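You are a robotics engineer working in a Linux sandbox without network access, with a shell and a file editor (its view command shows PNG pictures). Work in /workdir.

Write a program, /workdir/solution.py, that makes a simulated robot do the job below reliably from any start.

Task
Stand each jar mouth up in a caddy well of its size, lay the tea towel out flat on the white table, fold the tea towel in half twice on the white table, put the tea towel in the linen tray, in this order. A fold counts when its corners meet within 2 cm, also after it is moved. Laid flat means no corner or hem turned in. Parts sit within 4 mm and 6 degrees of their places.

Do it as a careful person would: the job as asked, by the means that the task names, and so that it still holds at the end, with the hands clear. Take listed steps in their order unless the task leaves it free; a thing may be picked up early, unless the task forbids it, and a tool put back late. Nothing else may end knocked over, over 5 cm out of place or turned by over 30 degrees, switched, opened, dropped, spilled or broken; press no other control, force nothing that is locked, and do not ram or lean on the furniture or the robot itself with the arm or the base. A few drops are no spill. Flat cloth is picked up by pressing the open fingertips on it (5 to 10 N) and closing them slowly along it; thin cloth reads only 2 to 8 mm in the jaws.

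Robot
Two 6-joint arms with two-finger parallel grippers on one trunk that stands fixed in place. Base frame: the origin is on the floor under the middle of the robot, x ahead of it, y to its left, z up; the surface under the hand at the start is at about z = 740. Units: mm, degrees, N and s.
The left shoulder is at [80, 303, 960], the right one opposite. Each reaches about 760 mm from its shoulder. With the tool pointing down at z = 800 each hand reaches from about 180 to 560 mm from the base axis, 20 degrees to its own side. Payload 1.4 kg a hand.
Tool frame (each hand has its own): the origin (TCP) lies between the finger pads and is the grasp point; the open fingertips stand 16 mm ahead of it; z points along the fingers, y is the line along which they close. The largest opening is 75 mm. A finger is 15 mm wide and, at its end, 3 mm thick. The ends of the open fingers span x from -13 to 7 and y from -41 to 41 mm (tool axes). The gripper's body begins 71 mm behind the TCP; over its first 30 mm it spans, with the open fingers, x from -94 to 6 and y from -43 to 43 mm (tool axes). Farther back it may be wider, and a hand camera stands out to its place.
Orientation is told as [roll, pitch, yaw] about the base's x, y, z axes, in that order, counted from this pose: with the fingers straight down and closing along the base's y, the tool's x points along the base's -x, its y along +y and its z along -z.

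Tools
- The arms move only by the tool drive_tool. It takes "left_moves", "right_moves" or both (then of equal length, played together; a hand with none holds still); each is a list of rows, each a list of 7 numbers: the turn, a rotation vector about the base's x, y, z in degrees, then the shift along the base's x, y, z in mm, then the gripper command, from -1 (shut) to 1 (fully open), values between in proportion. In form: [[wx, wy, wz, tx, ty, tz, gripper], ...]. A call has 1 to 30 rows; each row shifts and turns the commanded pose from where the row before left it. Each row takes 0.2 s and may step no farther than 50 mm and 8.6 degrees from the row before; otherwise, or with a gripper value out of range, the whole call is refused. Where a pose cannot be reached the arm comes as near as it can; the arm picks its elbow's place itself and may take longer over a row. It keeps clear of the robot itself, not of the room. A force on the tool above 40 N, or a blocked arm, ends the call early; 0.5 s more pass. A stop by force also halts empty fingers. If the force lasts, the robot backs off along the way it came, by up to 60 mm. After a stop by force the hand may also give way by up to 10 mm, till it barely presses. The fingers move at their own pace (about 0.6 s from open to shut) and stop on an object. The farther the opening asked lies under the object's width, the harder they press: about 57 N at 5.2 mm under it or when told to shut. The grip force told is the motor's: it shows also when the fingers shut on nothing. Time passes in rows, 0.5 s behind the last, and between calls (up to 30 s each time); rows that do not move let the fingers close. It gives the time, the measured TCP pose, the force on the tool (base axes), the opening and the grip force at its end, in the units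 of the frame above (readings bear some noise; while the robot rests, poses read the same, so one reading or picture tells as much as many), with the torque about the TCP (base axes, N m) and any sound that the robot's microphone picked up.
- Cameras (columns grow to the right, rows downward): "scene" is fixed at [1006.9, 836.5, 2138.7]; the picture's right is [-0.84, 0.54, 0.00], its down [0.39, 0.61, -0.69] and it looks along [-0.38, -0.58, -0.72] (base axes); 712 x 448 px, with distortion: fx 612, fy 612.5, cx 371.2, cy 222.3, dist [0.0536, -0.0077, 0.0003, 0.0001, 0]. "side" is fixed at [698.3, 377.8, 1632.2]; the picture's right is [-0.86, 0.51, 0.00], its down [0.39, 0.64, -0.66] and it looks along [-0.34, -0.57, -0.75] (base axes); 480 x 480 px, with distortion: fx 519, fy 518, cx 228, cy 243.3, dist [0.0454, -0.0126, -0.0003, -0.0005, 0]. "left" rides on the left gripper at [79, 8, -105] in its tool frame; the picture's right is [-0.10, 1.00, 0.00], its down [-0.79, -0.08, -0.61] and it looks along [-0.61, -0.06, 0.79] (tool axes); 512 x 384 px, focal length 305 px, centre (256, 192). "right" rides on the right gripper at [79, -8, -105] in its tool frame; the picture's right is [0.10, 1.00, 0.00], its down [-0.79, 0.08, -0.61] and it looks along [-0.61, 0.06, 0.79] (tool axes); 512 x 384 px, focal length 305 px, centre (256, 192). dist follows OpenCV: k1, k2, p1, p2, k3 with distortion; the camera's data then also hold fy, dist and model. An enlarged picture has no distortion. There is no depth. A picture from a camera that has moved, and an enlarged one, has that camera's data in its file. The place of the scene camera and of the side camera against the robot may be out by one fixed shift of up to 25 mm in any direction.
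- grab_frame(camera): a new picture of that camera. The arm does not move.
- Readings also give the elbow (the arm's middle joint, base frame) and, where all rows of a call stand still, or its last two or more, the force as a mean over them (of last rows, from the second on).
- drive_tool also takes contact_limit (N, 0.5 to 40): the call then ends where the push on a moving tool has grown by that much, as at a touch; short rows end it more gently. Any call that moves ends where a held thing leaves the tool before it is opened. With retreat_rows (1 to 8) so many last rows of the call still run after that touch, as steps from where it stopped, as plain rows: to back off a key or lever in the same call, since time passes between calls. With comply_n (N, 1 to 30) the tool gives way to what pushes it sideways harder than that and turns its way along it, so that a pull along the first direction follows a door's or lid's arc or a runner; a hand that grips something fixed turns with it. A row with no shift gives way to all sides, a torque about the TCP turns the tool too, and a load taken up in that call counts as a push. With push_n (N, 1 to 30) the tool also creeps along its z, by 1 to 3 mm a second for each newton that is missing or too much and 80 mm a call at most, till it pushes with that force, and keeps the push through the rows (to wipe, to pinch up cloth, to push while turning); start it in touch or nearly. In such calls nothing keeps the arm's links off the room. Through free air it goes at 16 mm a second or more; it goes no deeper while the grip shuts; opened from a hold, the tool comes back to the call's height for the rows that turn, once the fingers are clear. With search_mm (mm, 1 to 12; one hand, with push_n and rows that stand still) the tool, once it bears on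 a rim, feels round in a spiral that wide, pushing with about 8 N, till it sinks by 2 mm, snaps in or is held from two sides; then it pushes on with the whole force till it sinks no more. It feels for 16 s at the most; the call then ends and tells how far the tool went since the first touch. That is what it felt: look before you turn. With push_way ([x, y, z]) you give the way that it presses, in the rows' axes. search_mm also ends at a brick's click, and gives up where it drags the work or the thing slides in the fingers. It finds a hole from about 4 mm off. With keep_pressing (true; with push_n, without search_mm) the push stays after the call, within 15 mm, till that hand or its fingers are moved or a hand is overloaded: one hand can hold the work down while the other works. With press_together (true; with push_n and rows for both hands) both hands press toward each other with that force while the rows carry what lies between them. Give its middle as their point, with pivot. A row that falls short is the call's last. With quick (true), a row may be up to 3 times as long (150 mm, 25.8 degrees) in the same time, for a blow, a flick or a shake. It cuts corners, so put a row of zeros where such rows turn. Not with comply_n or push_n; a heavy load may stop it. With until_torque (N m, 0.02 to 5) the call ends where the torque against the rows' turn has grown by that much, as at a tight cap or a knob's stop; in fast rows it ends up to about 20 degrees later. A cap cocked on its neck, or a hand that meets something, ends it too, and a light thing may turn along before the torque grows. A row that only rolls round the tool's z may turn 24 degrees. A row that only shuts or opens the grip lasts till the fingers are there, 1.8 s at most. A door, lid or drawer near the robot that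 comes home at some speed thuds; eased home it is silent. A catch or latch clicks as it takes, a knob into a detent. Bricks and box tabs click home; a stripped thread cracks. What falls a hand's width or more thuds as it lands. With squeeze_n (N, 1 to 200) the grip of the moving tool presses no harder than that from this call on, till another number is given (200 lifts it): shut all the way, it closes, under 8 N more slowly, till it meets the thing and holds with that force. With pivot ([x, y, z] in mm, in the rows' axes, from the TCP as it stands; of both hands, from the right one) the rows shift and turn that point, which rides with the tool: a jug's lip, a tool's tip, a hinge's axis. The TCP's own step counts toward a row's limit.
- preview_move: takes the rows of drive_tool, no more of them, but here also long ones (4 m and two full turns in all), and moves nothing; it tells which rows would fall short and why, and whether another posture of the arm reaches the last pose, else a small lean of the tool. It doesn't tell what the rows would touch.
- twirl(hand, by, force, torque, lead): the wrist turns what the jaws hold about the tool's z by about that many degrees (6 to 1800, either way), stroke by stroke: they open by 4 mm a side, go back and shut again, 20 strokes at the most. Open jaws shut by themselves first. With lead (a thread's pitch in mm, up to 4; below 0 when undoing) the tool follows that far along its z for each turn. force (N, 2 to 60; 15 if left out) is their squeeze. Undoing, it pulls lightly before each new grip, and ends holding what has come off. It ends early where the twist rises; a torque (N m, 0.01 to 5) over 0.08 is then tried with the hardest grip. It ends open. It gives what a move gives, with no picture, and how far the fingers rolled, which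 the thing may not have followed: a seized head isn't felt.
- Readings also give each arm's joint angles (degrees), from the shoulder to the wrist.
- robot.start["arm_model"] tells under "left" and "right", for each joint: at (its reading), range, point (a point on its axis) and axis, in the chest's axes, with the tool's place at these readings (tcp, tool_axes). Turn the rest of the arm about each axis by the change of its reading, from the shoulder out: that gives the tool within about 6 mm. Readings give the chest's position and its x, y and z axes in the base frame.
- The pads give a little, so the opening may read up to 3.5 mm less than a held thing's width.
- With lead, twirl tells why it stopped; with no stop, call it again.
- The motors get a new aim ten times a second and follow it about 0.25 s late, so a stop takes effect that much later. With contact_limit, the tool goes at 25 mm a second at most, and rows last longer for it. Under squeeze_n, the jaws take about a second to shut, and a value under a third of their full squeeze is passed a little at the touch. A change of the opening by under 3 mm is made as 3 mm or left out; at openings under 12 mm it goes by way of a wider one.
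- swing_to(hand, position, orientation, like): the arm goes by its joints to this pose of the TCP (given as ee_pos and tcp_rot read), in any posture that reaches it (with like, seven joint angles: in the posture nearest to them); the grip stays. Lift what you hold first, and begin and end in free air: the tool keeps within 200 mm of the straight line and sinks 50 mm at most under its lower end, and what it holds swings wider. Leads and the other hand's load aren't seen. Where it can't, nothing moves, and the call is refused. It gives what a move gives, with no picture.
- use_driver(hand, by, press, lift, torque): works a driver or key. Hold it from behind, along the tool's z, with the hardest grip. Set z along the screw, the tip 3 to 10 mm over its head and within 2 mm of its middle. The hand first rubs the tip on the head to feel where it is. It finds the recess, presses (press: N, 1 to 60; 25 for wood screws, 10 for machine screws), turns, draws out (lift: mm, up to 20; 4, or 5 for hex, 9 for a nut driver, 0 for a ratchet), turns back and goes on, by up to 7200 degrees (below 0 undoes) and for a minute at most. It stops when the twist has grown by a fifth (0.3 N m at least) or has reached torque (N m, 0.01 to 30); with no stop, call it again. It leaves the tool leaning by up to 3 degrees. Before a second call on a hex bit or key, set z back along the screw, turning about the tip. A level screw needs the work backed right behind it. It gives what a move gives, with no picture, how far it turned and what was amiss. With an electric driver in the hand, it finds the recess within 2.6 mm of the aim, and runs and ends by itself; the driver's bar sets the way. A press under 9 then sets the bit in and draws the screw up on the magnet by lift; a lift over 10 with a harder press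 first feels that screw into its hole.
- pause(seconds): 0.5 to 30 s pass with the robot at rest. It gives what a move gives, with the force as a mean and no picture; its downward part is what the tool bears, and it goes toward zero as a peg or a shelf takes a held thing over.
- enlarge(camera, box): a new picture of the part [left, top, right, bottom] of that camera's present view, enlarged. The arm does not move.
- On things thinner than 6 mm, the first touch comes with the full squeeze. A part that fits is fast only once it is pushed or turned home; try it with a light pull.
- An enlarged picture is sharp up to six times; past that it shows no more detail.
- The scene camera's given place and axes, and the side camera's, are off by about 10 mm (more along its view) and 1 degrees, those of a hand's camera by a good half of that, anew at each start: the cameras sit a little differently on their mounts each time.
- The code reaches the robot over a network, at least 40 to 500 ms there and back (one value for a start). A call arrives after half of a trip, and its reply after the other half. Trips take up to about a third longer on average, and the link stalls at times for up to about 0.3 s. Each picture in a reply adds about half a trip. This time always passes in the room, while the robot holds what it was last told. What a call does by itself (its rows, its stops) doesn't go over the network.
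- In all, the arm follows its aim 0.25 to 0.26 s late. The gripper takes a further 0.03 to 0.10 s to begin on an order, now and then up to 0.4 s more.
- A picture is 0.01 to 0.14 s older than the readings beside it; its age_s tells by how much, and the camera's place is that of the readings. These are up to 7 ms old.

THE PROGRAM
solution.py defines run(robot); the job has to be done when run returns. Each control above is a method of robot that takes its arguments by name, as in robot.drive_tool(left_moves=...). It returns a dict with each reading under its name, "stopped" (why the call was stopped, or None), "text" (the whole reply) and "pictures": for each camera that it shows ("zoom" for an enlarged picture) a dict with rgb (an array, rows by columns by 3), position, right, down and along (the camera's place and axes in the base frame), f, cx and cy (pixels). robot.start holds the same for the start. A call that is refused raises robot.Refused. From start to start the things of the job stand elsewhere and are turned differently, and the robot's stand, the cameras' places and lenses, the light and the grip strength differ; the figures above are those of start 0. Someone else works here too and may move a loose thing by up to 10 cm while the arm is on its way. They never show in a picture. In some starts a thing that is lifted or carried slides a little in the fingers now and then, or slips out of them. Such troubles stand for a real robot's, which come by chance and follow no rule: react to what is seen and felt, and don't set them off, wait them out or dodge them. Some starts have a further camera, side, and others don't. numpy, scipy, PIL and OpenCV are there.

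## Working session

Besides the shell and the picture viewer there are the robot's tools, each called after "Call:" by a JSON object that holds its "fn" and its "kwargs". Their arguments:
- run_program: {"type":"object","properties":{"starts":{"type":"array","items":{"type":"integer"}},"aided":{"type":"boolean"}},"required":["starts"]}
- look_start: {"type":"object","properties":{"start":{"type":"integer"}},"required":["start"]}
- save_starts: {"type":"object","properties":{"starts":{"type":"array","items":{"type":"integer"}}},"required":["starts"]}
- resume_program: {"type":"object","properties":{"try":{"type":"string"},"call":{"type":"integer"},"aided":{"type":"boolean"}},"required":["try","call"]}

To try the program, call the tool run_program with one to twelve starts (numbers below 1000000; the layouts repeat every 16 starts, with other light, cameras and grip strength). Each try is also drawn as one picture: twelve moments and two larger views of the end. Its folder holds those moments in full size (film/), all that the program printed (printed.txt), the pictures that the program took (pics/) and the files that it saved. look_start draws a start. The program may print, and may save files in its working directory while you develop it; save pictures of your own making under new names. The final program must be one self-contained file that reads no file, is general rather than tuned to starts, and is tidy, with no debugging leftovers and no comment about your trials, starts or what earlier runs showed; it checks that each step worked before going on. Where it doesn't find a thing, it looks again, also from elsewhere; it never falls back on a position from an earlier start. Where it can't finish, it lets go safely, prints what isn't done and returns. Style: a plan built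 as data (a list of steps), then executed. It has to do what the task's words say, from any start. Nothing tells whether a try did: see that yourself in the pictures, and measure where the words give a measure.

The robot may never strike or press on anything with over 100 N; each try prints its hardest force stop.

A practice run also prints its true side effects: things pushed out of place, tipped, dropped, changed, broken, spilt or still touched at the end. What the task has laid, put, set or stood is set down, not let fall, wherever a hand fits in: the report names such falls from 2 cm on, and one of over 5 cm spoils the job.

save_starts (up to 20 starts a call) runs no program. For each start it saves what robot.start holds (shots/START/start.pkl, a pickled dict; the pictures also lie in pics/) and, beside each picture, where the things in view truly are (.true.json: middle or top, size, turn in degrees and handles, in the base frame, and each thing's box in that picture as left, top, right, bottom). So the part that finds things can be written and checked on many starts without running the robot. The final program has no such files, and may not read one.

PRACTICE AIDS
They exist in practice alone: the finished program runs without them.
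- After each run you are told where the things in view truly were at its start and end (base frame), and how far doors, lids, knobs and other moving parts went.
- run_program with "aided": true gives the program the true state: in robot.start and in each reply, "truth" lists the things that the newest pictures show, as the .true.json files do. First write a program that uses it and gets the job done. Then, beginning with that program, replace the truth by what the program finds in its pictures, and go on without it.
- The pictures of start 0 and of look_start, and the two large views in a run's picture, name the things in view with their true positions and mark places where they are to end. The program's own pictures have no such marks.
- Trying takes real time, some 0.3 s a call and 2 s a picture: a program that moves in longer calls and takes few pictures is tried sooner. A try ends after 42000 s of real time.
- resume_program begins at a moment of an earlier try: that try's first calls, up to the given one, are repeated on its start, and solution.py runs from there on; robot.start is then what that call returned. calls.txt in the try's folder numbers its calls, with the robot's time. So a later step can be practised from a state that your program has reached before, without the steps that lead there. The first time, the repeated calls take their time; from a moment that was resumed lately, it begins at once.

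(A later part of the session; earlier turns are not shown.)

View /workdir/runs/111_start148/film.png

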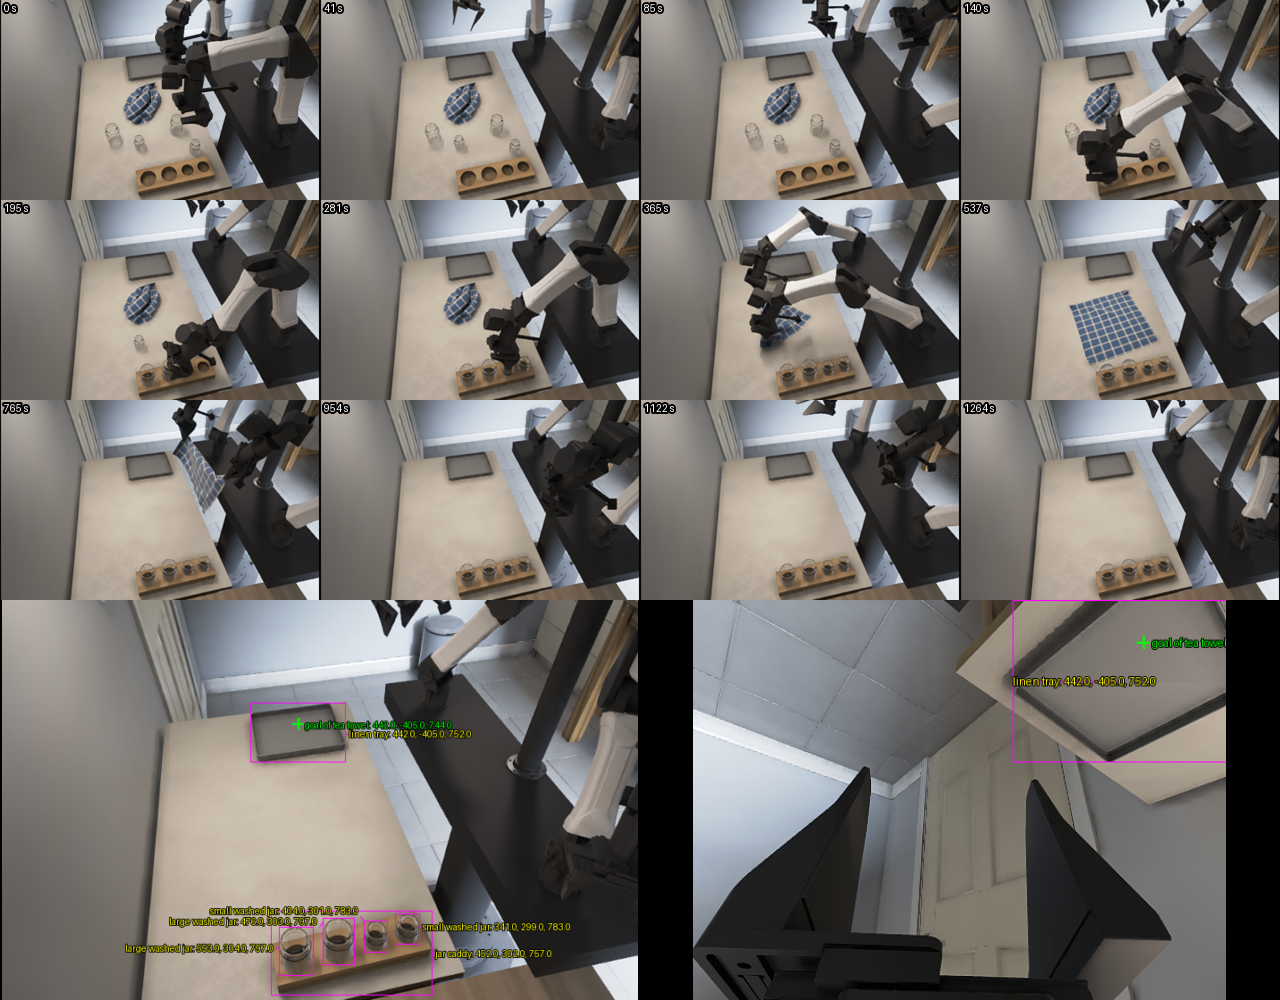

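```bash
cd /workdir; python3 - <<'E'
import pickle,numpy as np
np.set_printoptions(precision=1,suppress=True,linewidth=200)
L=pickle.load(open('runs/111_start148/log.pk','rb'))
print(type(L),len(L),type(L[0]), (L[0].keys() if isinstance(L[0],dict) else [type(x) for x in L[0]]))
for i in list(range(382,400))+list(range(409,414)):
    e=L[i]
    parts=list(e.values()) if isinstance(e,dict) else list(e)
    rep=[p for p in parts if isinstance(p,dict) and 'right_ee_pos' in p]; arg=[p for p in parts if isinstance(p,dict) and 'right_ee_pos' not in p]
    if rep:
        r=rep[0]; print(i+1,[p for p in parts if isinstance(p,str)][:1],r['time'],'L',np.array(r['left_ee_pos']),r['left_width'],'R',np.array(r['right_ee_pos']),r['right_width'],np.array(r['right_joint angles']),[(k,str(v)[:200]) for k,v in r.items() if 'reach' in k],r.get('stopped'))
E
grep -n "def open_table" -A14 src/45_room.py; grep -n "TABLE_HALF\|TABLE_SIZE" src/* | head -3; sed -n 125,196p src/10_arm.py; sed -n 60,168p src/70_towel_see.py; grep -l "out of reach, appr" runs/1[01]?_start*/out.txt
```

```text
<class 'tuple'> 3 <class 'str'> [<class 'str'>, <class 'str'>, <class 'str'>, <class 'str'>, <class 'str'>]
31:    def open_table(self, points):
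32-        """How far the bare table reaches round points on it."""
33-        return np.min([self.free_space(points), self.tray.outside(points), -self.table.outside(points)], axis=0)
34-
35-    def before_wall(self, points):
36-        """How far points lie short of the wall, which runs along the table's far edge."""
37-        away = self.table.axes[:, 1] * np.sign(self.table.axes[:, 1] @ self.table.middle)
38-        return TABLE_HALF[1] - (points - self.table.middle) @ away
39-
40-    def free_space(self, points, ignore=()):
41-        """Distance from points to the nearest thing, the table's top aside."""
42-        height = points[..., 2]
43-        beside = abs(points[..., :2] - TRUNK_MIDDLE) - TRUNK_HALF
44-        gaps = [outside_prism(outside_prism(beside[..., 0], beside[..., 1]),
45-                              np.maximum(height - TRUNK_TOP, TRUNK_BOTTOM - height)),
src/35_calib.py:5:TABLE_HALF = np.array([465.0, 290.0])
src/35_calib.py:51:        return cls(place, TABLE_HALF, TABLE_Z, [rectangle_outline(TABLE_HALF, TABLE_Z, 14, (0, 0.4, 0.6))])
src/40_find.py:136:        at_caddy, at_towel, at_robot = (abs((point - grid.points) @ axes) - TABLE_HALF for point in (caddy.middle[:2], towel, 0))
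        bend = np.arccos(np.clip(cosine, -1, 1))
        shoulder = np.arctan2(out, up) - np.arctan2(
            FOREARM * np.sin(bend), UPPER_ARM + FOREARM * np.cos(bend))
        elbow = bend + FOREARM_BEND
        return np.stack([swivel, shoulder, elbow, pitch - shoulder - elbow,
                         np.arcsin(np.clip(-local[..., 1, 2], -1, 1)),
                         np.arctan2(local[..., 1, 0], local[..., 1, 1])], axis=-1)

    def reach_tip(self, tip, tool):
        """Joint angles that bring the point between the fingertips to `tip`."""
        return self.inverse(tip - tool @ FINGERTIP, tool)

    def shift_tip(self, q, shift):
        """Postures like q with the fingertips shifted; the hand leans over where the joints would run out."""
        leans = np.outer(np.arange(0, 40, 2), [1, -1]).reshape(-1, *[1] * q.ndim) * DEG
        postures = self.reach_tip(self.tip_at(q) + shift, self.forward(q + leans * np.eye(6)[3])[1])
        slack = np.minimum(self.slack(postures), np.minimum(self.slack(q), 0) - DEG)
        return np.take_along_axis(postures, slack.argmax(axis=0)[None, ..., None], axis=0)[0]

    def slack(self, q):
        """The least angle that any joint has left of its working range; below 0 out of reach."""
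        read = q - self.offset
        pitches = np.cumsum(read[..., 1:4], axis=-1) - [0, FOREARM_BEND, 0]
        wrist_out = SHOULDER_OUT + np.sin(pitches) @ [UPPER_ARM, FOREARM, WRIST_LINK]
        ranges = np.minimum(read - JOINT_LOW, JOINT_HIGH - read) - JOINT_RESERVE
        return np.minimum(ranges.min(axis=-1), (wrist_out - LEAST_WRIST_OUT) / UPPER_ARM)

    def jacobian(self, q, point):
        """How a point that rides on the tool shifts, and how the tool turns, with each joint."""
        points, axes, _, _ = self.chain(q)
        return np.vstack([np.cross(axes, point - points).T, axes.T])

    def gravity_load(self, q):
        """The torque of the arm's own weight on each joint, in N m."""
        points, axes, _, tool = self.chain(q)
        middles = (points[..., 1:4, :] + points[..., 2:5, :]) / 2
        links = [(middles[..., 0, :], 1.5, 2), (middles[..., 1, :], 1.0, 3),
                 (middles[..., 2, :], 0.8, 4), (points[..., 4, :] + 70 * tool[..., 2], 0.8, 6)]
        load = np.zeros(np.shape(q))
        for middle, mass, carriers in links:
            moment = np.cross(middle[..., None, :] - points, -9.81e-3 * mass * UP)
            load[..., :carriers] += (moment * axes).sum(axis=-1)[..., :carriers]
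        return load

    def camera_in_tool(self):
        place, axes = CAMERA_MOUNT[self.name]
        return place + self.mount_error[:3], from_rotvec(self.mount_error[3:]) @ axes

    def camera(self, q):
        position, tool = self.forward(q)
        place, axes = self.camera_in_tool()
        return position + tool @ place, tool @ axes

    def balls(self, q, opening):
        """Centres and radii of balls that cover the fingers, the hand and the arm, in this order."""
        points, axes, position, tool = self.chain(q)
        finger = FINGER_BALLS + [0, opening / 2, 0, 0]
        hand = np.vstack([finger, finger * [1, -1, 1, 1], HAND_BALLS])
        shoulder, elbow, wrist, hub = np.moveaxis(points[..., 1:5, :], -2, 0)
        crest = elbow + 55 * unit(np.cross(wrist - elbow, axes[..., 2, :]))
        limb = [hub - 65 * axes[..., 4, :]]
        limb += [wrist + t * (crest - wrist) for t in np.linspace(0, 1, 6)]
        limb += [elbow + t * (shoulder - elbow) for t in np.linspace(0, 0.6, 4)]
        centres = position[..., None, :] + hand[:, :3] @ np.swapaxes(tool, -1, -2)
        return (np.concatenate([centres, np.stack(limb, axis=-2)], axis=-2),
                np.concatenate([hand[:, 3], LIMB_RADII]))

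    def own_gap(self, centres, radii):
        """Distance from the hand to the arm's own shoulder."""
        return (norm(centres - self.base) - radii)[..., :HAND_COUNT].min(axis=-1) - 80


    for point in points:
        if all(norm(point - other) > distance for other in taken):
            taken.append(point)
    return taken


def side_lengths(corners):
    return norm(np.roll(corners, -1, axis=0) - corners)


def evenly_spaced(ring):
    ring = np.vstack([ring, ring[0]])
    way = np.concatenate([[0], np.cumsum(norm(np.diff(ring, axis=0)))])
    return resample(ring, way, np.arange(0, way[-1] + 1e-6, OUTLINE_STEP))


def with_pale_border(outline, views):
    """The outline of the blue, widened as far as the stripes that cross it go on."""
    def smooth(values, length):
        return gaussian_filter1d(values, length / OUTLINE_STEP, axis=0, mode="wrap")

    outline, offsets = smooth(outline, 3), np.arange(-5.0, 14)
    normals = left_of(unit(np.roll(outline, 3, axis=0) - np.roll(outline, -3, axis=0)))
    points = at_height(outline[:, None] + offsets[:, None] * normals[:, None], CLOTH_Z)
    echo = np.zeros(points.shape[:2])
    for view in views:
        red = sample(np.where(view.unhidden(), np.log(view.rgb[..., 0] + np.float32(20)), np.nan), view.project(points))
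        stripes = red - smooth(red, 10)
        echo += np.where(np.isfinite(stripes).all(axis=1, keepdims=True), stripes * stripes[:, :1], 0)
    echo = smooth(echo, 14)
    border = np.minimum.accumulate(echo > 0.3 * echo[:, :1], axis=1).sum(axis=1) + offsets[0] - 1
    return evenly_spaced(outline + median_filter(np.maximum(border, 0), 21, mode="wrap")[:, None] * normals)


@dataclass
class Hem:
    """A straight stretch of the outline; `flaw` tells by how much it is unlike a whole side of the towel."""
    start: np.ndarray
    end: np.ndarray
    alignment: float
    flaw: float


@dataclass
class Patch:
    """The uppermost cloth within `half` of a spot, which counts from a corner along its two hems.

    The check ends in a pale stripe at those hems that face the way `pale`, and in blue at the others.
    """
    corner: np.ndarray
    hems: np.ndarray
    pale: np.ndarray
    spot: tuple = (26, 26)
    half: int = 48

    def own(self, points):
        return (points - self.corner) @ np.linalg.pinv(self.hems)

    def shifted(self, own):
        return replace(self, corner=self.corner + own @ self.hems)

    def check(self, own):
        """How blue the cloth is at places that count from the corner."""
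        is_stripe = -own * np.sign(self.hems @ self.pale) % CHECK < STRIPE
        return blur(np.where(is_stripe, 0.3, 1).prod(axis=-1) * (own > 0).all(axis=-1), 1.2)

    def tint(self, view):
        """How blue a view shows the patch, and where it shows it."""
        pixels = view.project(self.corner + (square(np.arange(-self.half, self.half + 1)) + self.spot) @ self.hems)
        shade = np.log(sample(blur(view.rgb, 0.6), pixels, 0) + 12)
        return shade[..., 2] - shade[..., 0], sample(view.unhidden(), pixels, 0) > 0.9

    def locate(self, view, reach=15):
        """How well a view shows the check near there (1 at best), and by how much it lies off."""
        check = self.check(square(np.arange(-self.half - reach, self.half + reach + 1)) + self.spot)
        tint, shown = self.tint(view)
        if (shown * check[reach:-reach, reach:-reach]).sum() < 500:
            return 0.0, np.zeros(3)
        match = np.nan_to_num(cv2.matchTemplate(check, tint, cv2.TM_CCOEFF_NORMED, mask=np.float32(shown)), posinf=0)
        return match.max(), (reach - np.array(np.unravel_index(match.argmax(), match.shape))[::-1]) @ self.hems

    def fitted(self, view, reach):
        """The patch turned, sheared and shifted onto the check that a view shows, and how well it then matches."""
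        tint, shown = self.tint(view)
        down, right = np.gradient(blur(tint, 1.2))
        slopes = ((right + 1j * down) ** 2)[cv2.erode(np.uint8(shown), disc(4)) > 0]
        turns = np.array([np.angle(family[abs(np.angle(family)) < 55 * DEG].sum()) / 2 for family in (-slopes, slopes)])
        hems = heading(turns + [0, np.pi / 2])[:, :2] @ self.hems
        turned = replace(self, corner=self.corner + self.spot @ (self.hems - hems), hems=hems)
        match, shift = turned.locate(view, reach)
        return replace(turned, corner=turned.corner + shift), match


@dataclass
class Ledge:
    """Cloth that sticks out by `width` from under the second hem of the top layer, at `place` along that hem."""
    top: Patch
    width: float
    place: float


class Corner:
    """A corner of the towel's outline, seen from close by. That of the uppermost layer lies about `inset` from it."""

    def __init__(self, view, points, patch, inset):
        self.view, self.points, self.inset = view, points, inset
        own = patch.own(self.points)
        tips = own[(own @ heading(np.arange(25, 66, 10) * DEG)[:, :2].T).argmin(axis=0)]
        self.patch = replace(patch.shifted(tips.min(axis=0)), spot=(28, 28), half=26)
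runs/108_start101/out.txt
runs/108_start108/out.txt
runs/108_start109/out.txt
runs/108_start97/out.txt
runs/109_start113/out.txt
runs/109_start115/out.txt
runs/109_start116/out.txt
runs/109_start117/out.txt
runs/109_start119/out.txt
runs/109_start121/out.txt
runs/110_start137/out.txt
runs/110_start142/out.txt
runs/111_start145/out.txt
runs/111_start147/out.txt
runs/111_start148/out.txt
runs/111_start151/out.txt
runs/111_start152/out.txtTraceback (most recent call last):
  File "<stdin>", line 6, in <module>
IndexError: tuple index out of range
```

```bash
cd /workdir; python3 dev/t116.py 111 154 156 153 151 147 >/dev/null 2>&1; python3 -c "
from PIL import Image; print(Image.open('/workdir/view/a.png').size)"
```

```text
(1510, 755)
```

View /workdir/view/a.png

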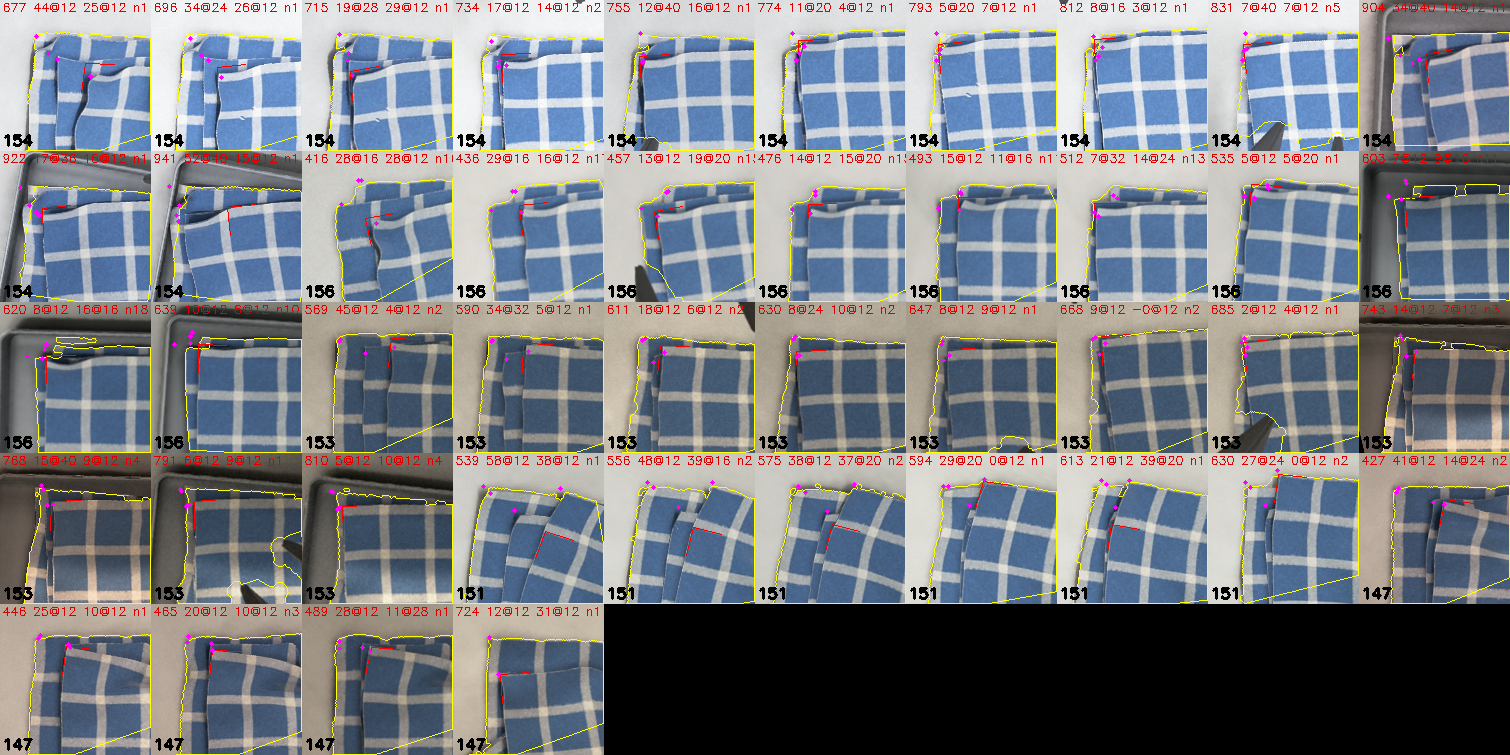

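```bash
cd /workdir; python3 - <<'E'
import pickle,numpy as np
np.set_printoptions(precision=0,suppress=True,linewidth=200)
T=pickle.load(open('runs/111_start148/log.pk','rb'))
L=[x for x in T if isinstance(x,list)][0]
print(len(L),[type(x) for x in L[383]])
for i in list(range(383,400))+list(range(409,413)):
    e=L[i]
    parts=list(e.values()) if isinstance(e,dict) else list(e)
    rep=[p for p in parts if isinstance(p,dict) and 'right_ee_pos' in p]
    if rep:
        r=rep[0]; print(i+1,[p for p in parts if isinstance(p,str)][:1],r['time'],'L',np.array(r['left_ee_pos']),r['left_width'],'R',np.array(r['right_ee_pos']),r['right_width'],np.array(r['right_joint angles']),[(k[:12],str(v)[:150]) for k,v in r.items() if 'reach' in k],r.get('stopped'))
E
grep -h "out of reach, appr" runs/1[01]?_start*/out.txt | sed 's/^\[[^]]*\]//' | cut -c1-50 | sort | uniq -c
python3 dev/seq.py 110 | grep -A1 " T" | grep -o " T[.!].*\|^ *FAIL.\{0,70\}" | cut -c1-130
python3 - <<'E'
import glob,re,numpy as np,itertools
for f in sorted(glob.glob('/workdir/runs/1[01]?_start*/out.txt')):
    if f<'/workdir/runs/109': continue
    led=see=''
    for l in open(f):
        if '] ledges' in l: led=l
        if '] see_towel' in l: see=l
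        m=re.search(r'STEP DONE (fold the tea towel in half again|put the tea towel in the linen tray) (\[\[.*\]\])',l)
        if m:
            c=np.array(eval(m[2])); d=c[:,None]-c
            print(f[14:26],m[1][:3],'xy %2.0f 3d %2.0f'%(np.linalg.norm(d[...,:2],axis=-1).max(),np.linalg.norm(d,axis=-1).max()),re.sub(r' at \[.*?\]','',led.split('ledges')[1].strip())[:90],re.search(r'rag \d+',see)[0],re.search(r'array\((\[.*?\])',see)[1])
E
```

```text
      1  STEP FAILED a move fell short: left hand out of r
      2  STEP FAILED a move fell short: right hand out of 
      1  carry TROUBLE a move fell short: right hand out o
      1  haul TROUBLE a move fell short: right hand out of
      1  see_towel TROUBLE a move fell short: left hand ou
      1  see_towel TROUBLE a move fell short: right hand o
     17  send left hand out of reach, approached as far as
     14  send right hand out of reach, approached as far a
 T.24{31} [put@1680] 
    FAIL@1680  [697 1689s r2522 c271]
 T.21{33} n.21{31} n.21{29} n.20{26} [put@1474] [have@1474]  [604 1481s r2226 c195]
 T.25{14} [put@1446] [have@1446]  [601 1452s r2278 c214]
 T.28{54} n.27{51} n.26{51} n.27{51} 
    FAIL@1330 Ht1.26 Sc.70 Sc1.02 [lay@1595] sl1.00 Hm.51(14,15) [fold@1759] s
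 T.28{44} n.28{36} n.28{36} 
    FAIL@2157 Ht1.18{58} St.33 St.45  [973 2406s r3612 c453]
 T.24{35} n.23{29} n.22{27} n.22{29} n.21{27} [put@1304] [have@1304]  [586 1310s r2050 c176]
    FAIL@1011 Sc.29 St.52 Sc.94 Sc1.00 [lay@1344] Hm.50(6,11) [fold@1445] sl.4
 T.25{37} n.24{31} n.23{31} n.22{28} n.23{25} [put@2152] [have@2152]  [900 2156s r3180 c330]
    FAIL@570 Sc.99 [lay@720] Hm.50(15,22) n.49(14,16) [fold@874] sl.46(15,16) 
 T.29{39} n.27{40} n.27{42} 
    FAIL@1631 St.65 Sc.95 [lay@1851] Hm.49(10,30) [fold@1949] sl.47(11,28) D.2
 T.22{81} n.22{79} [put@2290] 
    FAIL@2290  [799 2300s r3235 c307]
 T.21{27} [put@1593] [have@1593]  [628 1598s r2478 c253]
109_start113 fol xy 33 3d 33 -0@12 2@12 n3 top [0. 3.] true c3[22, 7] c2[4, 6] c1[36, 0] c0[33, 1] rag 8 [192., 173., 182., 133.]
109_start118 fol xy 46 3d 46 7@36 -0@12 n14 top [11.  1.] true c0[22, 4] c2[29, 43] c3[48, 42] c1[9, 32] rag 24 [204., 170., 175., 151.]
109_start121 fol xy 76 3d 77 -0@12 -0@12 n7 top [-10.   2.] true c2[14, 2] c0[22, 0] c3[3, 8] rag 12 [185., 163., 180., 156.]
109_start121 put xy 58 3d 58 7@12 6@12 n6 top [8. 4.] true c3[-5, 6] c1[50, 24] c2[2, -2] c0[10, -4] rag 16 [203., 186., 194., 130.]
110_start129 fol xy 23 3d 23 19@32 2@12 n1 top [16.  5.] true c0[8, -2] c1[18, 18] c2[24, 6] c3[18, 9] rag 9 [146., 181., 147., 173.]
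110_start129 put xy 29 3d 31 24@16 -0@12 n1 top [23.  4.] true c2[24, 1] c1[-1, 13] c3[16, 8] c0[-1, -3] rag 11 [160., 192., 136., 200.]
110_start130 fol xy 24 3d 25 9@12 -0@12 n1 top [11.  3.] true c0[2, -1] c1[2, 4] c3[11, 6] c2[18, 15] rag 10 [176., 139., 202., 165.]
110_start130 put xy 26 3d 26 7@12 3@12 n2 top [7. 5.] true c0[-7, 1] c2[15, 15] c3[12, 14] c1[-6, 4] rag 9 [129., 189., 130., 193.]
110_start133 fol xy 19 3d 21 11@12 4@12 n2 top [12.  4.] true c1[11, -2] c0[0, -3] c3[16, 7] c2[13, 3] rag 11 [153., 182., 149., 191.]
110_start133 put xy 13 3d 15 4@12 -0@12 n1 top [6. 3.] true c1[10, -6] c0[1, -8] c3[10, 1] c2[8, -2] rag 13 [163., 200., 150., 196.]
110_start134 fol xy 51 3d 52 7@12 0@12 n1 top [6. 1.] true c0[6, 9] c1[0, 0] c2[5, 17] c3[15, 49] rag 24 [211., 139., 192., 181.]
110_start134 fol xy 52 3d 54 7@12 8@20 n1 top [6. 5.] true c1[2, -5] c3[29, 25] c0[-1, -1] c2[50, 10] rag 12 [153., 205., 170., 189.]
110_start135 fol xy 17 3d 24 9@16 9@12 n1 top [5. 9.] true c2[3, 0] c0[12, 11] c3[2, 9] c1[10, 15] rag 15 [190., 151., 196., 169.]
110_start135 put xy 22 3d 27 10@12 9@12 n1 top [ 6. 13.] true c2[-6, 3] c3[-7, 9] c0[9, 16] c1[5, 21] rag 19 [200., 159., 197., 108.]
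110_start136 fol xy 20 3d 20 15@32 2@12 n1 top [10.  3.] true c1[3, 5] c3[8, 18] c2[10, 4] c0[2, -1] rag 18 [150., 184., 141., 193.]
110_start136 put xy 25 3d 25 15@12 6@12 n1 top [13.  6.] true c3[2, 15] c1[9, -8] c2[17, 3] c0[3, -10] rag 10 [145., 193., 144., 182.]
110_start137 fol xy 26 3d 39 14@12 11@12 n1 top [13. 11.] true c2[1, -7] c3[-1, 12] c1[16, 16] c0[19, 12] rag 16 [166., 185., 154., 207.]
110_start138 fol xy 95 3d 98 -0@12 34@16 n12 top [ 8. 34.] true c3[0, 21] c0[24, 35] c1[15, 10] rag 26 [156., 142., 195., 181.]
110_start138 put xy 78 3d 78 40@24 23@12 n37 top [49. 33.] true c3[-6, 42] c0[17, 40] c1[8, 32] rag 22 [145., 193., 168., 164.]
110_start143 fol xy 24 3d 25 7@12 2@16 n1 top [6. 0.] true c2[-1, 0] c0[7, 3] c1[21, 10] c3[15, -8] rag 10 [169., 175., 161., 139.]
110_start143 put xy 26 3d 27 16@12 2@12 n1 top [16. -4.] true c2[0, 1] c0[18, -1] c3[19, -6] c1[23, 13] rag 15 [129., 192., 131., 195.]
111_start153 fol xy 16 3d 17 2@12 4@12 n1 top [1. 4.] true c0[1, 1] c1[-1, 5] c3[4, 9] c2[2, 16] rag 16 [188., 144., 200., 165.]
111_start153 put xy 17 3d 19 5@12 10@12 n4 top [ 5. 16.] true c0[-5, 3] c1[-3, 4] c2[0, 18] c3[2, 17] rag 23 [196., 148., 207., 147.]
111_start154 fol xy 24 3d 25 7@40 7@12 n5 top [0. 8.] true c0[2, -1] c2[0, 22] c1[4, 11] c3[1, 13] rag 19 [205., 144., 192., 147.]
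111_start156 fol xy 22 3d 25 5@12 5@20 n1 top [ 7. -2.] true c0[22, 2] c1[21, 0] c2[1, 9] c3[10, 11] rag 13 [191., 154., 174., 158.]
111_start156 put xy 19 3d 21 10@12 6@12 n10 top [10.  7.] true c0[4, 0] c1[5, -4] c2[-10, 7] c3[4, 6] rag 13 [190., 140., 201., 132.]
Traceback (most recent call last):
  File "<stdin>", line 4, in <module>
IndexError: list index out of range
```

```bash
cd /workdir; cp -r src dev/old/src_1350; cat > /tmp/e.py <<'E'
import sys; sys.path.insert(0,'/workdir/dev')
from ed import *
sub('72_towel_haul.py',
('''    def ramp(self, arm, opening):
        """Moves the jaws slowly, and the hand not at all."""
        with suppress(Slip):
            self.rig.send({arm: [arm.aim] * 4}, np.linspace(arm.opening, opening, 5)[1:])
''','''    def ramp(self, arm, opening, shift=None):
        """Moves the jaws slowly, and the hand only if a shift is given."""
        stroke = np.zeros(6) if shift is None else arm.shift_tip(arm.joints, shift) - arm.joints
        with suppress(Slip):
            self.rig.send({arm: arm.aim + np.outer(np.linspace(0.4, 1, 4), stroke)}, np.linspace(arm.opening, opening, 5)[1:])
'''),
('''    """One finger pins the layers that stick out, while the other draws the uppermost one towards it."""''',
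 '''    """One finger holds back the layers that stick out, while the other draws the uppermost one towards it."""'''),
('''        self.ramp(arm, NUDGE.parting)
''','''        self.ramp(arm, NUDGE.parting, (arm.opening - NUDGE.parting) / 2 * heading(self.pulls[arm].outward[0]))
'''))
sub('74_towel_steps.py',
('''    """Ways to draw the uppermost of some layers out over a ledge."""
    top, pin, opening = ledge.top, min(ledge.width - 5, 26), min(NUDGE.parting + 1.3 * ledge.width, NUDGE.opening)
''','''    """Ways to draw the uppermost of some layers out over a ledge. The outer finger stands on that, or beside it if it is narrow."""
    top, is_narrow = ledge.top, ledge.width < 13
    pin, step = (ledge.width + 4, 0.85) if is_narrow else (min(ledge.width - 5, 26), 0.5)
    opening = min(NUDGE.parting + 4 * is_narrow + 1.3 * ledge.width, NUDGE.opening)
'''),
('cant=layers * LAYER / 2 / opening','cant=step * layers * LAYER / opening'),
('TIME_LIMIT = 4800.0','TIME_LIMIT = 4200.0'),
('QUARTERED = Shape(2, (125, 165), (162, 205), 30, aligned=6, widest_ledge=16, inset=(26, 12))',
 'QUARTERED = Shape(2, (131, 165), (162, 205), 30, aligned=6, widest_ledge=13, inset=(26, 12))'),
('''        self.top_corners, self.offset, self.faults = [], 0.0, {}
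''','''        self.top_corners, self.offset, self.faults = [], 0.0, {}
'''),
('np.interp(TIME_LIMIT - self.station.rig.time, (900, 1400, 2600), (40, 8, 0))','np.interp(TIME_LIMIT - self.station.elapsed, (1300, 2000, 3600), (40, 6, 0))'),
('if station.rig.time > TIME_LIMIT:','if station.elapsed > TIME_LIMIT:'),
('''see_corner(station, patch, np.array(shape.inset)) for''','''see_corner(station, patch, np.array(shape.inset) * max(0.8 ** len(totals), 0.6)) for'''),
('''            is_helping = totals[-1] < min(totals[:-2], default=np.inf) - 3
            options = nudges(station, widest, 2 ** shape.creases)
            excess = max(widest.width - shape.widest_ledge, notch - NOTCHED, 2 * shape.excess(self.towel))
''','''            skew, options = np.ptp(self.towel.sides, axis=0).max(), nudges(station, widest, 2 ** shape.creases)
            excess = max(widest.width - shape.widest_ledge, notch - NOTCHED, skew - SKEWED, 2 * shape.excess(self.towel))
            patience = 4 if excess > 0 else 2
            is_helping = min(totals[-patience:]) < min(totals[:-patience], default=np.inf) - 3
'''),
('HEAP, TRUE_CORNER, NOTCHED = 0.62, 9.5, 20.0','HEAP, TRUE_CORNER, NOTCHED, SKEWED = 0.62, 9.5, 20.0, 38.0'))
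sub('80_plan.py',('station.rig.time > TIME_LIMIT','station.elapsed > TIME_LIMIT'))
sub('50_station.py',('''        self.arms = self.rig.arms
''','''        self.arms, self.began = self.rig.arms, time.time()
'''),('''    def forget(self):''','''    @property
    def elapsed(self):
        return time.time() - self.began

    def forget(self):'''))
E
python3 /tmp/e.py; sed -n 1,40p src/00_head.py; grep -n "rig.time\|self.time\|\.wait(" src/* ; grep -n "log.pk" dev/harness.py | cut -c1-250; grep -n "LOG\|self.log" dev/harness.py | cut -c1-250 | head; python3 - <<'E'
import pickle,numpy as np
np.set_printoptions(precision=0,suppress=True,linewidth=200)
f=open('/workdir/runs/111_start148/log.pk','rb'); L=[]
while True:
    try: L.append(pickle.load(f))
    except EOFError: break
for i in list(range(383,400))+list(range(409,413)):
    n,a,r=L[i]
    if isinstance(r,dict) and 'right_ee_pos' in r: print(i+1,n,len(a.get('right_moves',[])),r['time'],'L',np.array(r['left_ee_pos']),r['left_width'],'R',np.array(r['right_ee_pos']),r['right_width'],np.array(r['right_joint angles']),[(k[:12],str(v)[:170]) for k,v in r.items() if 'reach' in k],r.get('stopped'))
E
```

```text
"""Stands the jars in their caddy, then spreads the tea towel, folds it twice and puts it in the tray.

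Lengths are in mm and angles in radians, unless a name says degrees. A pose is a pair of a
position and a rotation matrix, in the robot's base frame.
"""
import itertools
from collections.abc import Callable
from contextlib import suppress
from dataclasses import dataclass, replace
from functools import cache, cached_property, lru_cache, partial

import cv2
import numpy as np
from scipy.interpolate import CubicHermiteSpline
from scipy.linalg import block_diag
from scipy.ndimage import gaussian_filter1d, median_filter, minimum_filter1d
from scipy.spatial import KDTree
from scipy.spatial.transform import Rotation

cv2.setNumThreads(1)

TABLE_Z = 740.0
UP = np.array([0.0, 0.0, 1.0])
DEG = np.pi / 180


class Trouble(Exception):
    """A step did not work out; the message says how."""


class Slip(Trouble):
    """What a hand held has left its fingers."""


# ---------------------------------------------------------------------------------------- geometry

def norm(v):
    return np.linalg.norm(v, axis=-1)


src/20_rig.py:22:        self.robot, self.time = robot, 0.0
src/20_rig.py:34:            self.time = reply["time"]
6:        s.f=open('log.pk','wb'); s.note('start',{},robot.start)
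384 drive_tool 10 885.6 L [ 674.  131. 1136.] 1.4 R [ 659. -156. 1140.] 2.2 [14. 30.  0. 58. 20. 98. 34.] [] None
385 drive_tool 8 887.7 L [ 674.  149. 1136.] 1.4 R [ 659. -174. 1142.] 2.2 [12. 30.  0. 59. 20. 97. 32.] [] None
386 drive_tool 8 889.9 L [ 674.  166. 1136.] 1.4 R [ 656. -190. 1153.] 2.2 [10. 29.  0. 59. 21. 96. 29.] [] None
387 drive_tool 30 897.9 L [421. 169. 890.] 1.4 R [ 284. -221.  843.] 2.2 [ 16.  22.   0. 115.  57.  92.  27.] [] None
388 drive_tool 19 901.4 L [301. 172. 787.] 1.4 R [ 172. -225.  782.] 2.2 [ 17.  41.   0. 124.  55.  84.  27.] [('right hand o', "row 15 (row 15: the arm would meet the robot's body; short by 9.0 mm and 3.0 degrees)")] None
389 swing_to 0 902.2 L [300. 171. 788.] 1.4 R [ 170. -225.  785.] 2.2 [ 17.  41.   0. 124.  56.  84.  27.] [] None
390 swing_to 0 902.9 L [300. 171. 788.] 1.4 R [ 170. -226.  784.] 2.2 [ 17.  41.   0. 124.  56.  84.  28.] [] None
391 drive_tool 0 904.1 L [300. 172. 787.] 45.0 R [ 170. -226.  784.] 2.2 [ 17.  41.   0. 124.  56.  84.  28.] [] None
392 drive_tool 0 906.5 L [298. 173. 890.] 45.0 R [ 170. -226.  784.] 2.2 [ 17.  41.   0. 124.  56.  84.  28.] [] None
393 drive_tool 2 907.8 L [298. 173. 890.] 45.0 R [ 171. -226.  784.] 44.6 [ 17.  41.   0. 124.  56.  84.  28.] [] None
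394 drive_tool 14 908.5 L [298. 173. 890.] 45.0 R [ 171. -226.  784.] 44.6 [ 17.  41.   0. 124.  56.  84.  28.] [('right hand o', "row 1 (row 1: the arm would meet the robot's body; short by 34.0 mm and 6.0 degrees)")] None
395 swing_to 0 909.3 L [298. 173. 890.] 45.0 R [ 171. -226.  784.] 44.6 [ 17.  41.   0. 124.  56.  84.  28.] [] None
396 swing_to 0 910.1 L [298. 173. 890.] 45.0 R [ 171. -226.  784.] 44.6 [ 17.  41.   0. 124.  56.  84.  28.] [] None
397 drive_tool 2 911.2 L [298. 173. 890.] 45.0 R [ 171. -226.  784.] 62.6 [ 17.  41.   0. 124.  56.  84.  28.] [] None
398 drive_tool 14 912.0 L [298. 173. 890.] 45.0 R [ 171. -226.  784.] 62.6 [ 17.  41.   0. 124.  56.  84.  28.] [('right hand o', "row 1 (row 1: the arm would meet the robot's body; short by 34.0 mm and 6.0 degrees)")] None
399 swing_to 0 912.8 L [298. 173. 890.] 45.0 R [ 171. -226.  784.] 62.6 [ 17.  41.   0. 124.  56.  84.  28.] [] None
400 swing_to 0 913.5 L [298. 173. 890.] 45.0 R [ 171. -226.  784.] 62.6 [ 17.  41.   0. 124.  56.  84.  28.] [] None
411 drive_tool 0 938.5 L [ 155.  432. 1040.] 74.9 R [ 373. -151. 1211.] 62.6 [ 40. -12.   0.  81.  64. 106. -89.] [] None
412 drive_tool 30 944.7 L [ 155.  432. 1040.] 74.9 R [ 114. -358.  988.] 62.6 [-54. -36.   0. 127.  86.  88.   4.] [('right hand o', "row 28 (row 28: the arm would meet the robot's body; short by 2.0 mm and 3.0 degrees)")] None
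413 swing_to 0 945.5 L [ 155.  432. 1040.] 74.9 R [ 115. -357.  988.] 62.6 [-54. -36.   0. 127.  86.  87.   4.] [] None
```

```bash
cd /workdir; cat > /tmp/e.py <<'E'
import sys; sys.path.insert(0,'/workdir/dev')
from ed import *
sub('00_head.py',('import itertools\n','import itertools\nimport time\n'))
sub('20_rig.py',('self.robot, self.time = robot, 0.0','self.robot = robot'),('''            self.time = reply["time"]
''',''),('''
    def wait(self, seconds):
        self.call("pause", seconds=seconds)
''',''))
E
python3 /tmp/e.py; python3 build.py; python3 - <<'E'
import pickle,numpy as np
np.set_printoptions(precision=0,suppress=True,linewidth=200)
f=open('/workdir/runs/111_start148/log.pk','rb'); L=[]
while True:
    try: L.append(pickle.load(f))
    except EOFError: break
for i in range(380,388):
    n,a,r=L[i]
    for s in ('left','right'):
        if s+'_moves' in a: print(i+1,s,np.sum(a[s+'_moves'],0)[:6],np.array(r[s+'_ee_pos'])-L[i-1][2][s+'_ee_pos'],np.array(r[s+'_tcp_rot']))
print(np.hstack([L[386][1]['left_moves'],L[386][1]['right_moves']])[:30:2]); print(L[386][2].get('text','')[:300])
E
python3 - <<'E'
import ast,re,collections
s=open('/workdir/solution.py').read(); t=ast.parse(s); w=collections.Counter(re.findall(r'\w+',s))
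names=[n.name for n in ast.walk(t) if isinstance(n,(ast.FunctionDef,ast.ClassDef))]+[n.id for b in t.body if isinstance(b,ast.Assign) for n in ast.walk(b.targets[0]) if isinstance(n,ast.Name)]+[a.asname or a.name for b in t.body if isinstance(b,(ast.Import,ast.ImportFrom)) for a in b.names]+[n.attr for n in ast.walk(t) if isinstance(n,ast.Attribute) and isinstance(n.ctx,ast.Store)]
loads={n.id for n in ast.walk(t) if isinstance(n,ast.Name) and isinstance(n.ctx,ast.Load)}|{n.attr for n in ast.walk(t) if isinstance(n,ast.Attribute) and isinstance(n.ctx,ast.Load)}
print('unused',sorted({n for n in names if n not in loads and not n.startswith('__')}))
E
```

```text
3455 lines
381 left [-0. -1.  0. -8. 22. 12.] [ 2. 17. -7.] [ -1. -80.  -2.]
381 right [ -3.   0.   1.   0. -24.   1.] [  0. -17.  -6.] [ 64. -48. -64.]
382 left [ 0. -0. -0.  0. 18. -0.] [ 0. 18.  0.] [ -0. -80.  -3.]
382 right [ -2.   0.   0.  -2. -17.   2.] [ -2. -17.  -0.] [ 61. -50. -61.]
383 left [ 0. -0. -0.  0. 18. -0.] [-0. 18.  0.] [ -1. -80.  -3.]
383 right [ -2.   0.   0.  -1. -17.   3.] [ -1. -17.   2.] [ 59. -52. -60.]
384 left [ 0. -0. -0.  0. 18. -0.] [ 0. 17.  0.] [ -2. -80.  -1.]
384 right [ -2.  -0.   0.  -1. -17.   4.] [ -1. -17.   3.] [ 58. -54. -58.]
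385 left [ 0. -0. -0.  0. 18. -0.] [ 0. 18.  0.] [ -1. -80.  -3.]
385 right [ -2.  -0.   0.  -1. -17.   5.] [  0. -18.   3.] [ 56. -56. -56.]
386 left [ 0. -0. -0.  0. 18. -0.] [ 0. 17. -0.] [ -1. -80.  -2.]
386 right [ -2.  -0.   0.  -1. -17.   6.] [ -2. -17.  10.] [ 54. -58. -55.]
387 left [   3.   70.   -4. -254.   -5. -256.] [-253.    2. -246.] [ -3. -12.  -4.]
387 right [ -19.   84.    0. -380.  -25. -305.] [-372.  -31. -309.] [ -8.  11. -12.]
388 left [   2.   35.   -2. -141.    6. -116.] [-120.    3. -103.] [-4. 16. -6.]
388 right [  -0.   36.   -0. -124.   -1.  -52.] [-112.   -4.  -61.] [-16.  38. -18.]
[[ -0.   1.  -0.   2.  -1.  -8.  -1.  -0.   1.  -0.  12.   1. -29.  -1.]
 [ -0.   1.  -0.   2.  -1.  -8.  -1.  -0.   1.  -0.   2.  -1. -33.  -1.]
 [ -0.   1.  -0.   1.  -1.  -8.  -1.  -0.   1.  -0.  -7.  -2. -34.  -1.]
 [  0.   4.  -0.   0.   0. -25.  -1.   0.   2.   1.  -0.   1. -26.  -1.]
 [  0.   4.  -0.  -2.   1. -25.  -1.   0.   2.   1.  -3.   1. -25.  -1.]
 [  0.   1.  -0.  -1.   0.  -1.  -1.  -1.  -0.   0.   4.   2.  40.  -1.]
 [  0.   1.  -0.  -1.   0.  -1.  -1.  -1.  -0.   0. -10.   0.  39.  -1.]
 [  0.   3.  -0.  -6.   0.  -4.  -1.  -4.   3.   0.  -9.  -0.  -6.  -1.]
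 [  0.   1.  -0.  -6.  -2.   1.  -1.  -1.   6.  -0. -18.  -2. -33.  -1.]
 [  0.   1.  -0.  -6.  -2.   1.  -1.  -1.   6.  -0. -26.  -4. -30.  -1.]
 [  0.   1.  -0.  -6.  -1.   1.  -1.  -1.   6.  -0. -34.  -6. -25.  -1.]
 [  0.   4.  -0. -25.   1.  -8.  -1.  -0.   4.  -0. -29.  -2.  -2.  -1.]
 [  0.   4.  -0. -25.   1.  -8.  -1.  -0.   4.  -0. -28.  -1.  -1.  -1.]
 [  0.   4.  -0. -22.   1. -14.  -1.  -0.   4.  -0. -24.  -1.  -6.  -1.]
 [  0.   4.  -0. -22.   1. -14.  -1.  -0.   4.  -0. -23.  -1.  -6.  -1.]]
time: 897.9
left_ee_pos: [420.9, 168.6, 889.6]
left_tcp_rot: [-2.7, -11.7, -4.4]
left_ft_force: [3.8, -1.4, -0.9]
left_torque: [0.01, -0.04, -0.03]
left_width: 1.4
left_grip_force: 14.1
left_joint angles: [18.5, 25.1, 0.0, 93.6, 49.2, 90.2, 13.9]
left_elbow: [185.2, 258.1, 1199.1]
right_ee_pos: [284
unused ['grip_force']
```

```bash
cd /workdir; cp dev/x_full_plain.py dev/x_full.py; cat > dev/x_smoke2.py <<'E'
exec(open('/workdir/dev/x_full.py').read())
TIME_LIMIT=1e9
def experiment(robot):
    st=take_over(robot,'/workdir/runs/026_start1/t325.pk'); robot.known['tea towel']=pickle.load(open('/workdir/runs/026_start1/t325.pk','rb'))[1]['tea towel']; instrument(robot,st); st.began=time.time()
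    w=TowelWork(st); st.room.towel=np.array([[450.,0]])+square_steps(150,50)[:,:2]
    w.towel.corners=at_height([[300,-100],[490,-100],[490,55],[300,55]],740.); w.ways=np.array([[.7,.7,0],[-1,0,0],[0,-1,0]])
    n=[0]
    def has(*a,**k): n[0]+=1; return n[0]<3
    w.has_shape=has
    with suppress(Trouble): w.align(QUARTERED)
    say(w.will_do('x',3.),w.leeway,st.elapsed)
E
python3 build.py x_smoke2.py; (timeout 100 python3 dev/fake.py 1 runs/026_start1/t325.pk; tail -14 /tmp/fake_start1/out.txt | cut -c1-200) > /tmp/smoke.txt 2>&1 &
cat > /tmp/f.py <<'E'
import sys,pickle,glob; sys.path.insert(0,'/workdir/dev')
print(open('/workdir/dev/t116.py').read()[:700])
E
python3 /tmp/f.py; grep -n "def save" -A10 dev/harness.py | cut -c1-220;  grep -n "def load" -A10 dev/*.py | head -30| cut -c1-220; grep -E "carry|pinch" runs/111_start148/out.txt | cut -c1-80; wait; cat /tmp/smoke.txt
```

```text
3648 lines
# montage of ALL close-ups of quartered corners for some starts
import re,glob,sys,cv2,numpy as np
tiles=[]
for s in sys.argv[2:]:
    d=f'/workdir/runs/{sys.argv[1]}_start{s}'; im=cv2.imread(d+'/corners.png'); k=0; on=False
    for l in open(d+'/out.txt'):
        b=l.split('] ',1)[-1]
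        if 'HAUL Doubling' in l: on=True
        if 'STEP FAILED' in l: on=False
        if (b.startswith('ledges') or b.startswith('single_layer')) and 'TROUBLE' not in b:
            if on and b.startswith('ledges'):
                t=im[k//10*151:k//10*151+151,k%10*151:k%10*151+151].copy(); cv2.putText(t,s,(2,145),0,.5,(0,0,0),2); tiles.append(t)
            k+=1
tiles+= [0*tiles[0]]*(-len(tiles)%10)
cv2.i
42:def save(st,name):
43-    r=st.rig.robot; st.rig.robot=None; t=st.__dict__.pop('last_towel',None); dump((st,SPY.known),name+'.pk'); st.rig.robot=r; st.last_towel=t; say('SAVED',name,'after call',SPY.n)
dev/lg.py:4:def load(run,decode=True):
dev/lg.py-5-    out=[]
dev/lg.py-6-    with open(f'/workdir/runs/{run}/log.pk','rb') as f:
dev/lg.py-7-        while True:
dev/lg.py-8-            try: n,k,r=pickle.load(f)
dev/lg.py-9-            except EOFError: break
dev/lg.py-10-            if decode:
dev/lg.py-11-                for p in r['pictures'].values(): p['rgb']=cv2.imdecode(p['rgb'],1)
dev/lg.py-12-            out.append((n,k,r))
dev/lg.py-13-    return out
dev/lg.py-14-def state(run):
--
dev/t117.py:13:def load(run):
dev/t117.py-14-  S=[]
dev/t117.py-15-  for d in sorted(glob.glob(f'/workdir/runs/{run}_*')):
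dev/t117.py-16-    if not glob.glob(d+'/corners.png'): continue
dev/t117.py-17-    im=cv2.imread(d+'/corners.png'); k=0; on=False; s=d.split('start')[1]
dev/t117.py-18-    for l in open(d+'/out.txt'):
dev/t117.py-19-        b=l.split('] ',1)[-1]
dev/t117.py-20-        if 'HAUL Doubling' in l: on=True; S.append([]); first=True
dev/t117.py-21-        if 'HAUL Towing' in l: first=True
dev/t117.py-22-        if 'STEP FAILED' in l: on=False
dev/t117.py-23-        if b.startswith('see_towel') and 'TROUBLE' not in b: L=np.sort(np.array(eval(re.search(r"'sides', array\((\[.*?\])",b)[1])).reshape(2,2)).mean(0)
--
dev/t97.py:7:def load(p): return pickle.load(open('/workdir/runs/'+p,'rb'))[0]
dev/t97.py-8-if __name__=='__main__':
dev/t97.py-9-    RUCK.depth=float(sys.argv[1]); st=load('094_start86/t262.pk'); print(st.room.table.place,st.room.caddy.place,st.room.tray.place)
dev/t97.py-10-    for m,f in (([470,0],90),([470,0],-90),([430,-50],90),([500,-50],80),([470,-50],-100),([400,0],90)):
dev/t97.py-11-        t=T(m,f*DEG,97,157); t0=time.time(); H=sol.Hooking; made=[]
dev/t97.py-12-        class K(H):
[194 348s r413 c46] pinch ([[11, 3, 13], [2, 3, 7]], [('r', 4.0, 55), ('l', 2.2,
[200 366s r458 c47] carry ([[-1, 4, 1], [2, -7, 0]], [('r', 4.0, 55), ('l', 2.2,
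[219 419s r537 c62] pinch ([[20, -16, 6], [-8, 12, 8]], [('l', 2.5, 14), ('r', 2
[227 443s r602 c63] carry ([[0, -3, -1], [-1, 6, 0]], [('l', 2.5, 13), ('r', 2.5
[246 505s r680 c85] pinch ([[-1, 18, 3], [3, -19, 7]], [('r', 4.0, 21), ('l', 1.
[251 522s r709 c87] carry ([[-2, 3, 2], [1, -3, 0]], [('r', 3.6, 19), ('l', 1.8,
[271 586s r806 c108] pinch ([[1, 2, 0], [20, 22, 11]], [('l', 1.4, 0), ('r', 2.9
[278 613s r861 c111] carry ([[-2, 1, 1], [-4, -6, -7]], [('l', 0.0, 42), ('r', 2
[335 756s r1130 c129] pinch ([[9, -3, 6], [2, -6, 20]], [('r', 10.8, 55), ('l', 
[344 784s r1180 c130] carry ([[-26, -2, -10], [1, -9, -1]], [('r', 2.2, 55), ('l
[377 868s r1323 c143] pinch ([[7, -11, 9], [4, 2, 24]], [('l', 1.8, 16), ('r', 2
[389 903s r1394 c145] carry TROUBLE a move fell short: right hand out of reach, 
  File "/workdir/solution.py", line 3330, in haul
    haul.run(towel)
    ~~~~~~~~^^^^^^^
  File "/workdir/solution.py", line 3598, in run
    try: old(h,towel)
         ~~~^^^^^^^^^
  File "/workdir/solution.py", line 2846, in run
    self.ramp(arm, NUDGE.parting, (arm.opening - NUDGE.parting) / 2 * heading(self.pulls[arm].outward[0]))
    ~~~~~~~~~^^^^^^^^^^^^^^^^^^^^^^^^^^^^^^^^^^^^^^^^^^^^^^^^^^^^^^^^^^^^^^^^^^^^^^^^^^^^^^^^^^^^^^^^^^^^^
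  File "/workdir/solution.py", line 3480, in g
    t=show(r,*a,**k)
TypeError: watch_work.<locals>.<lambda>() takes 4 positional arguments but 5 were given

[61 242s r4 c4] END maxrss 249
```

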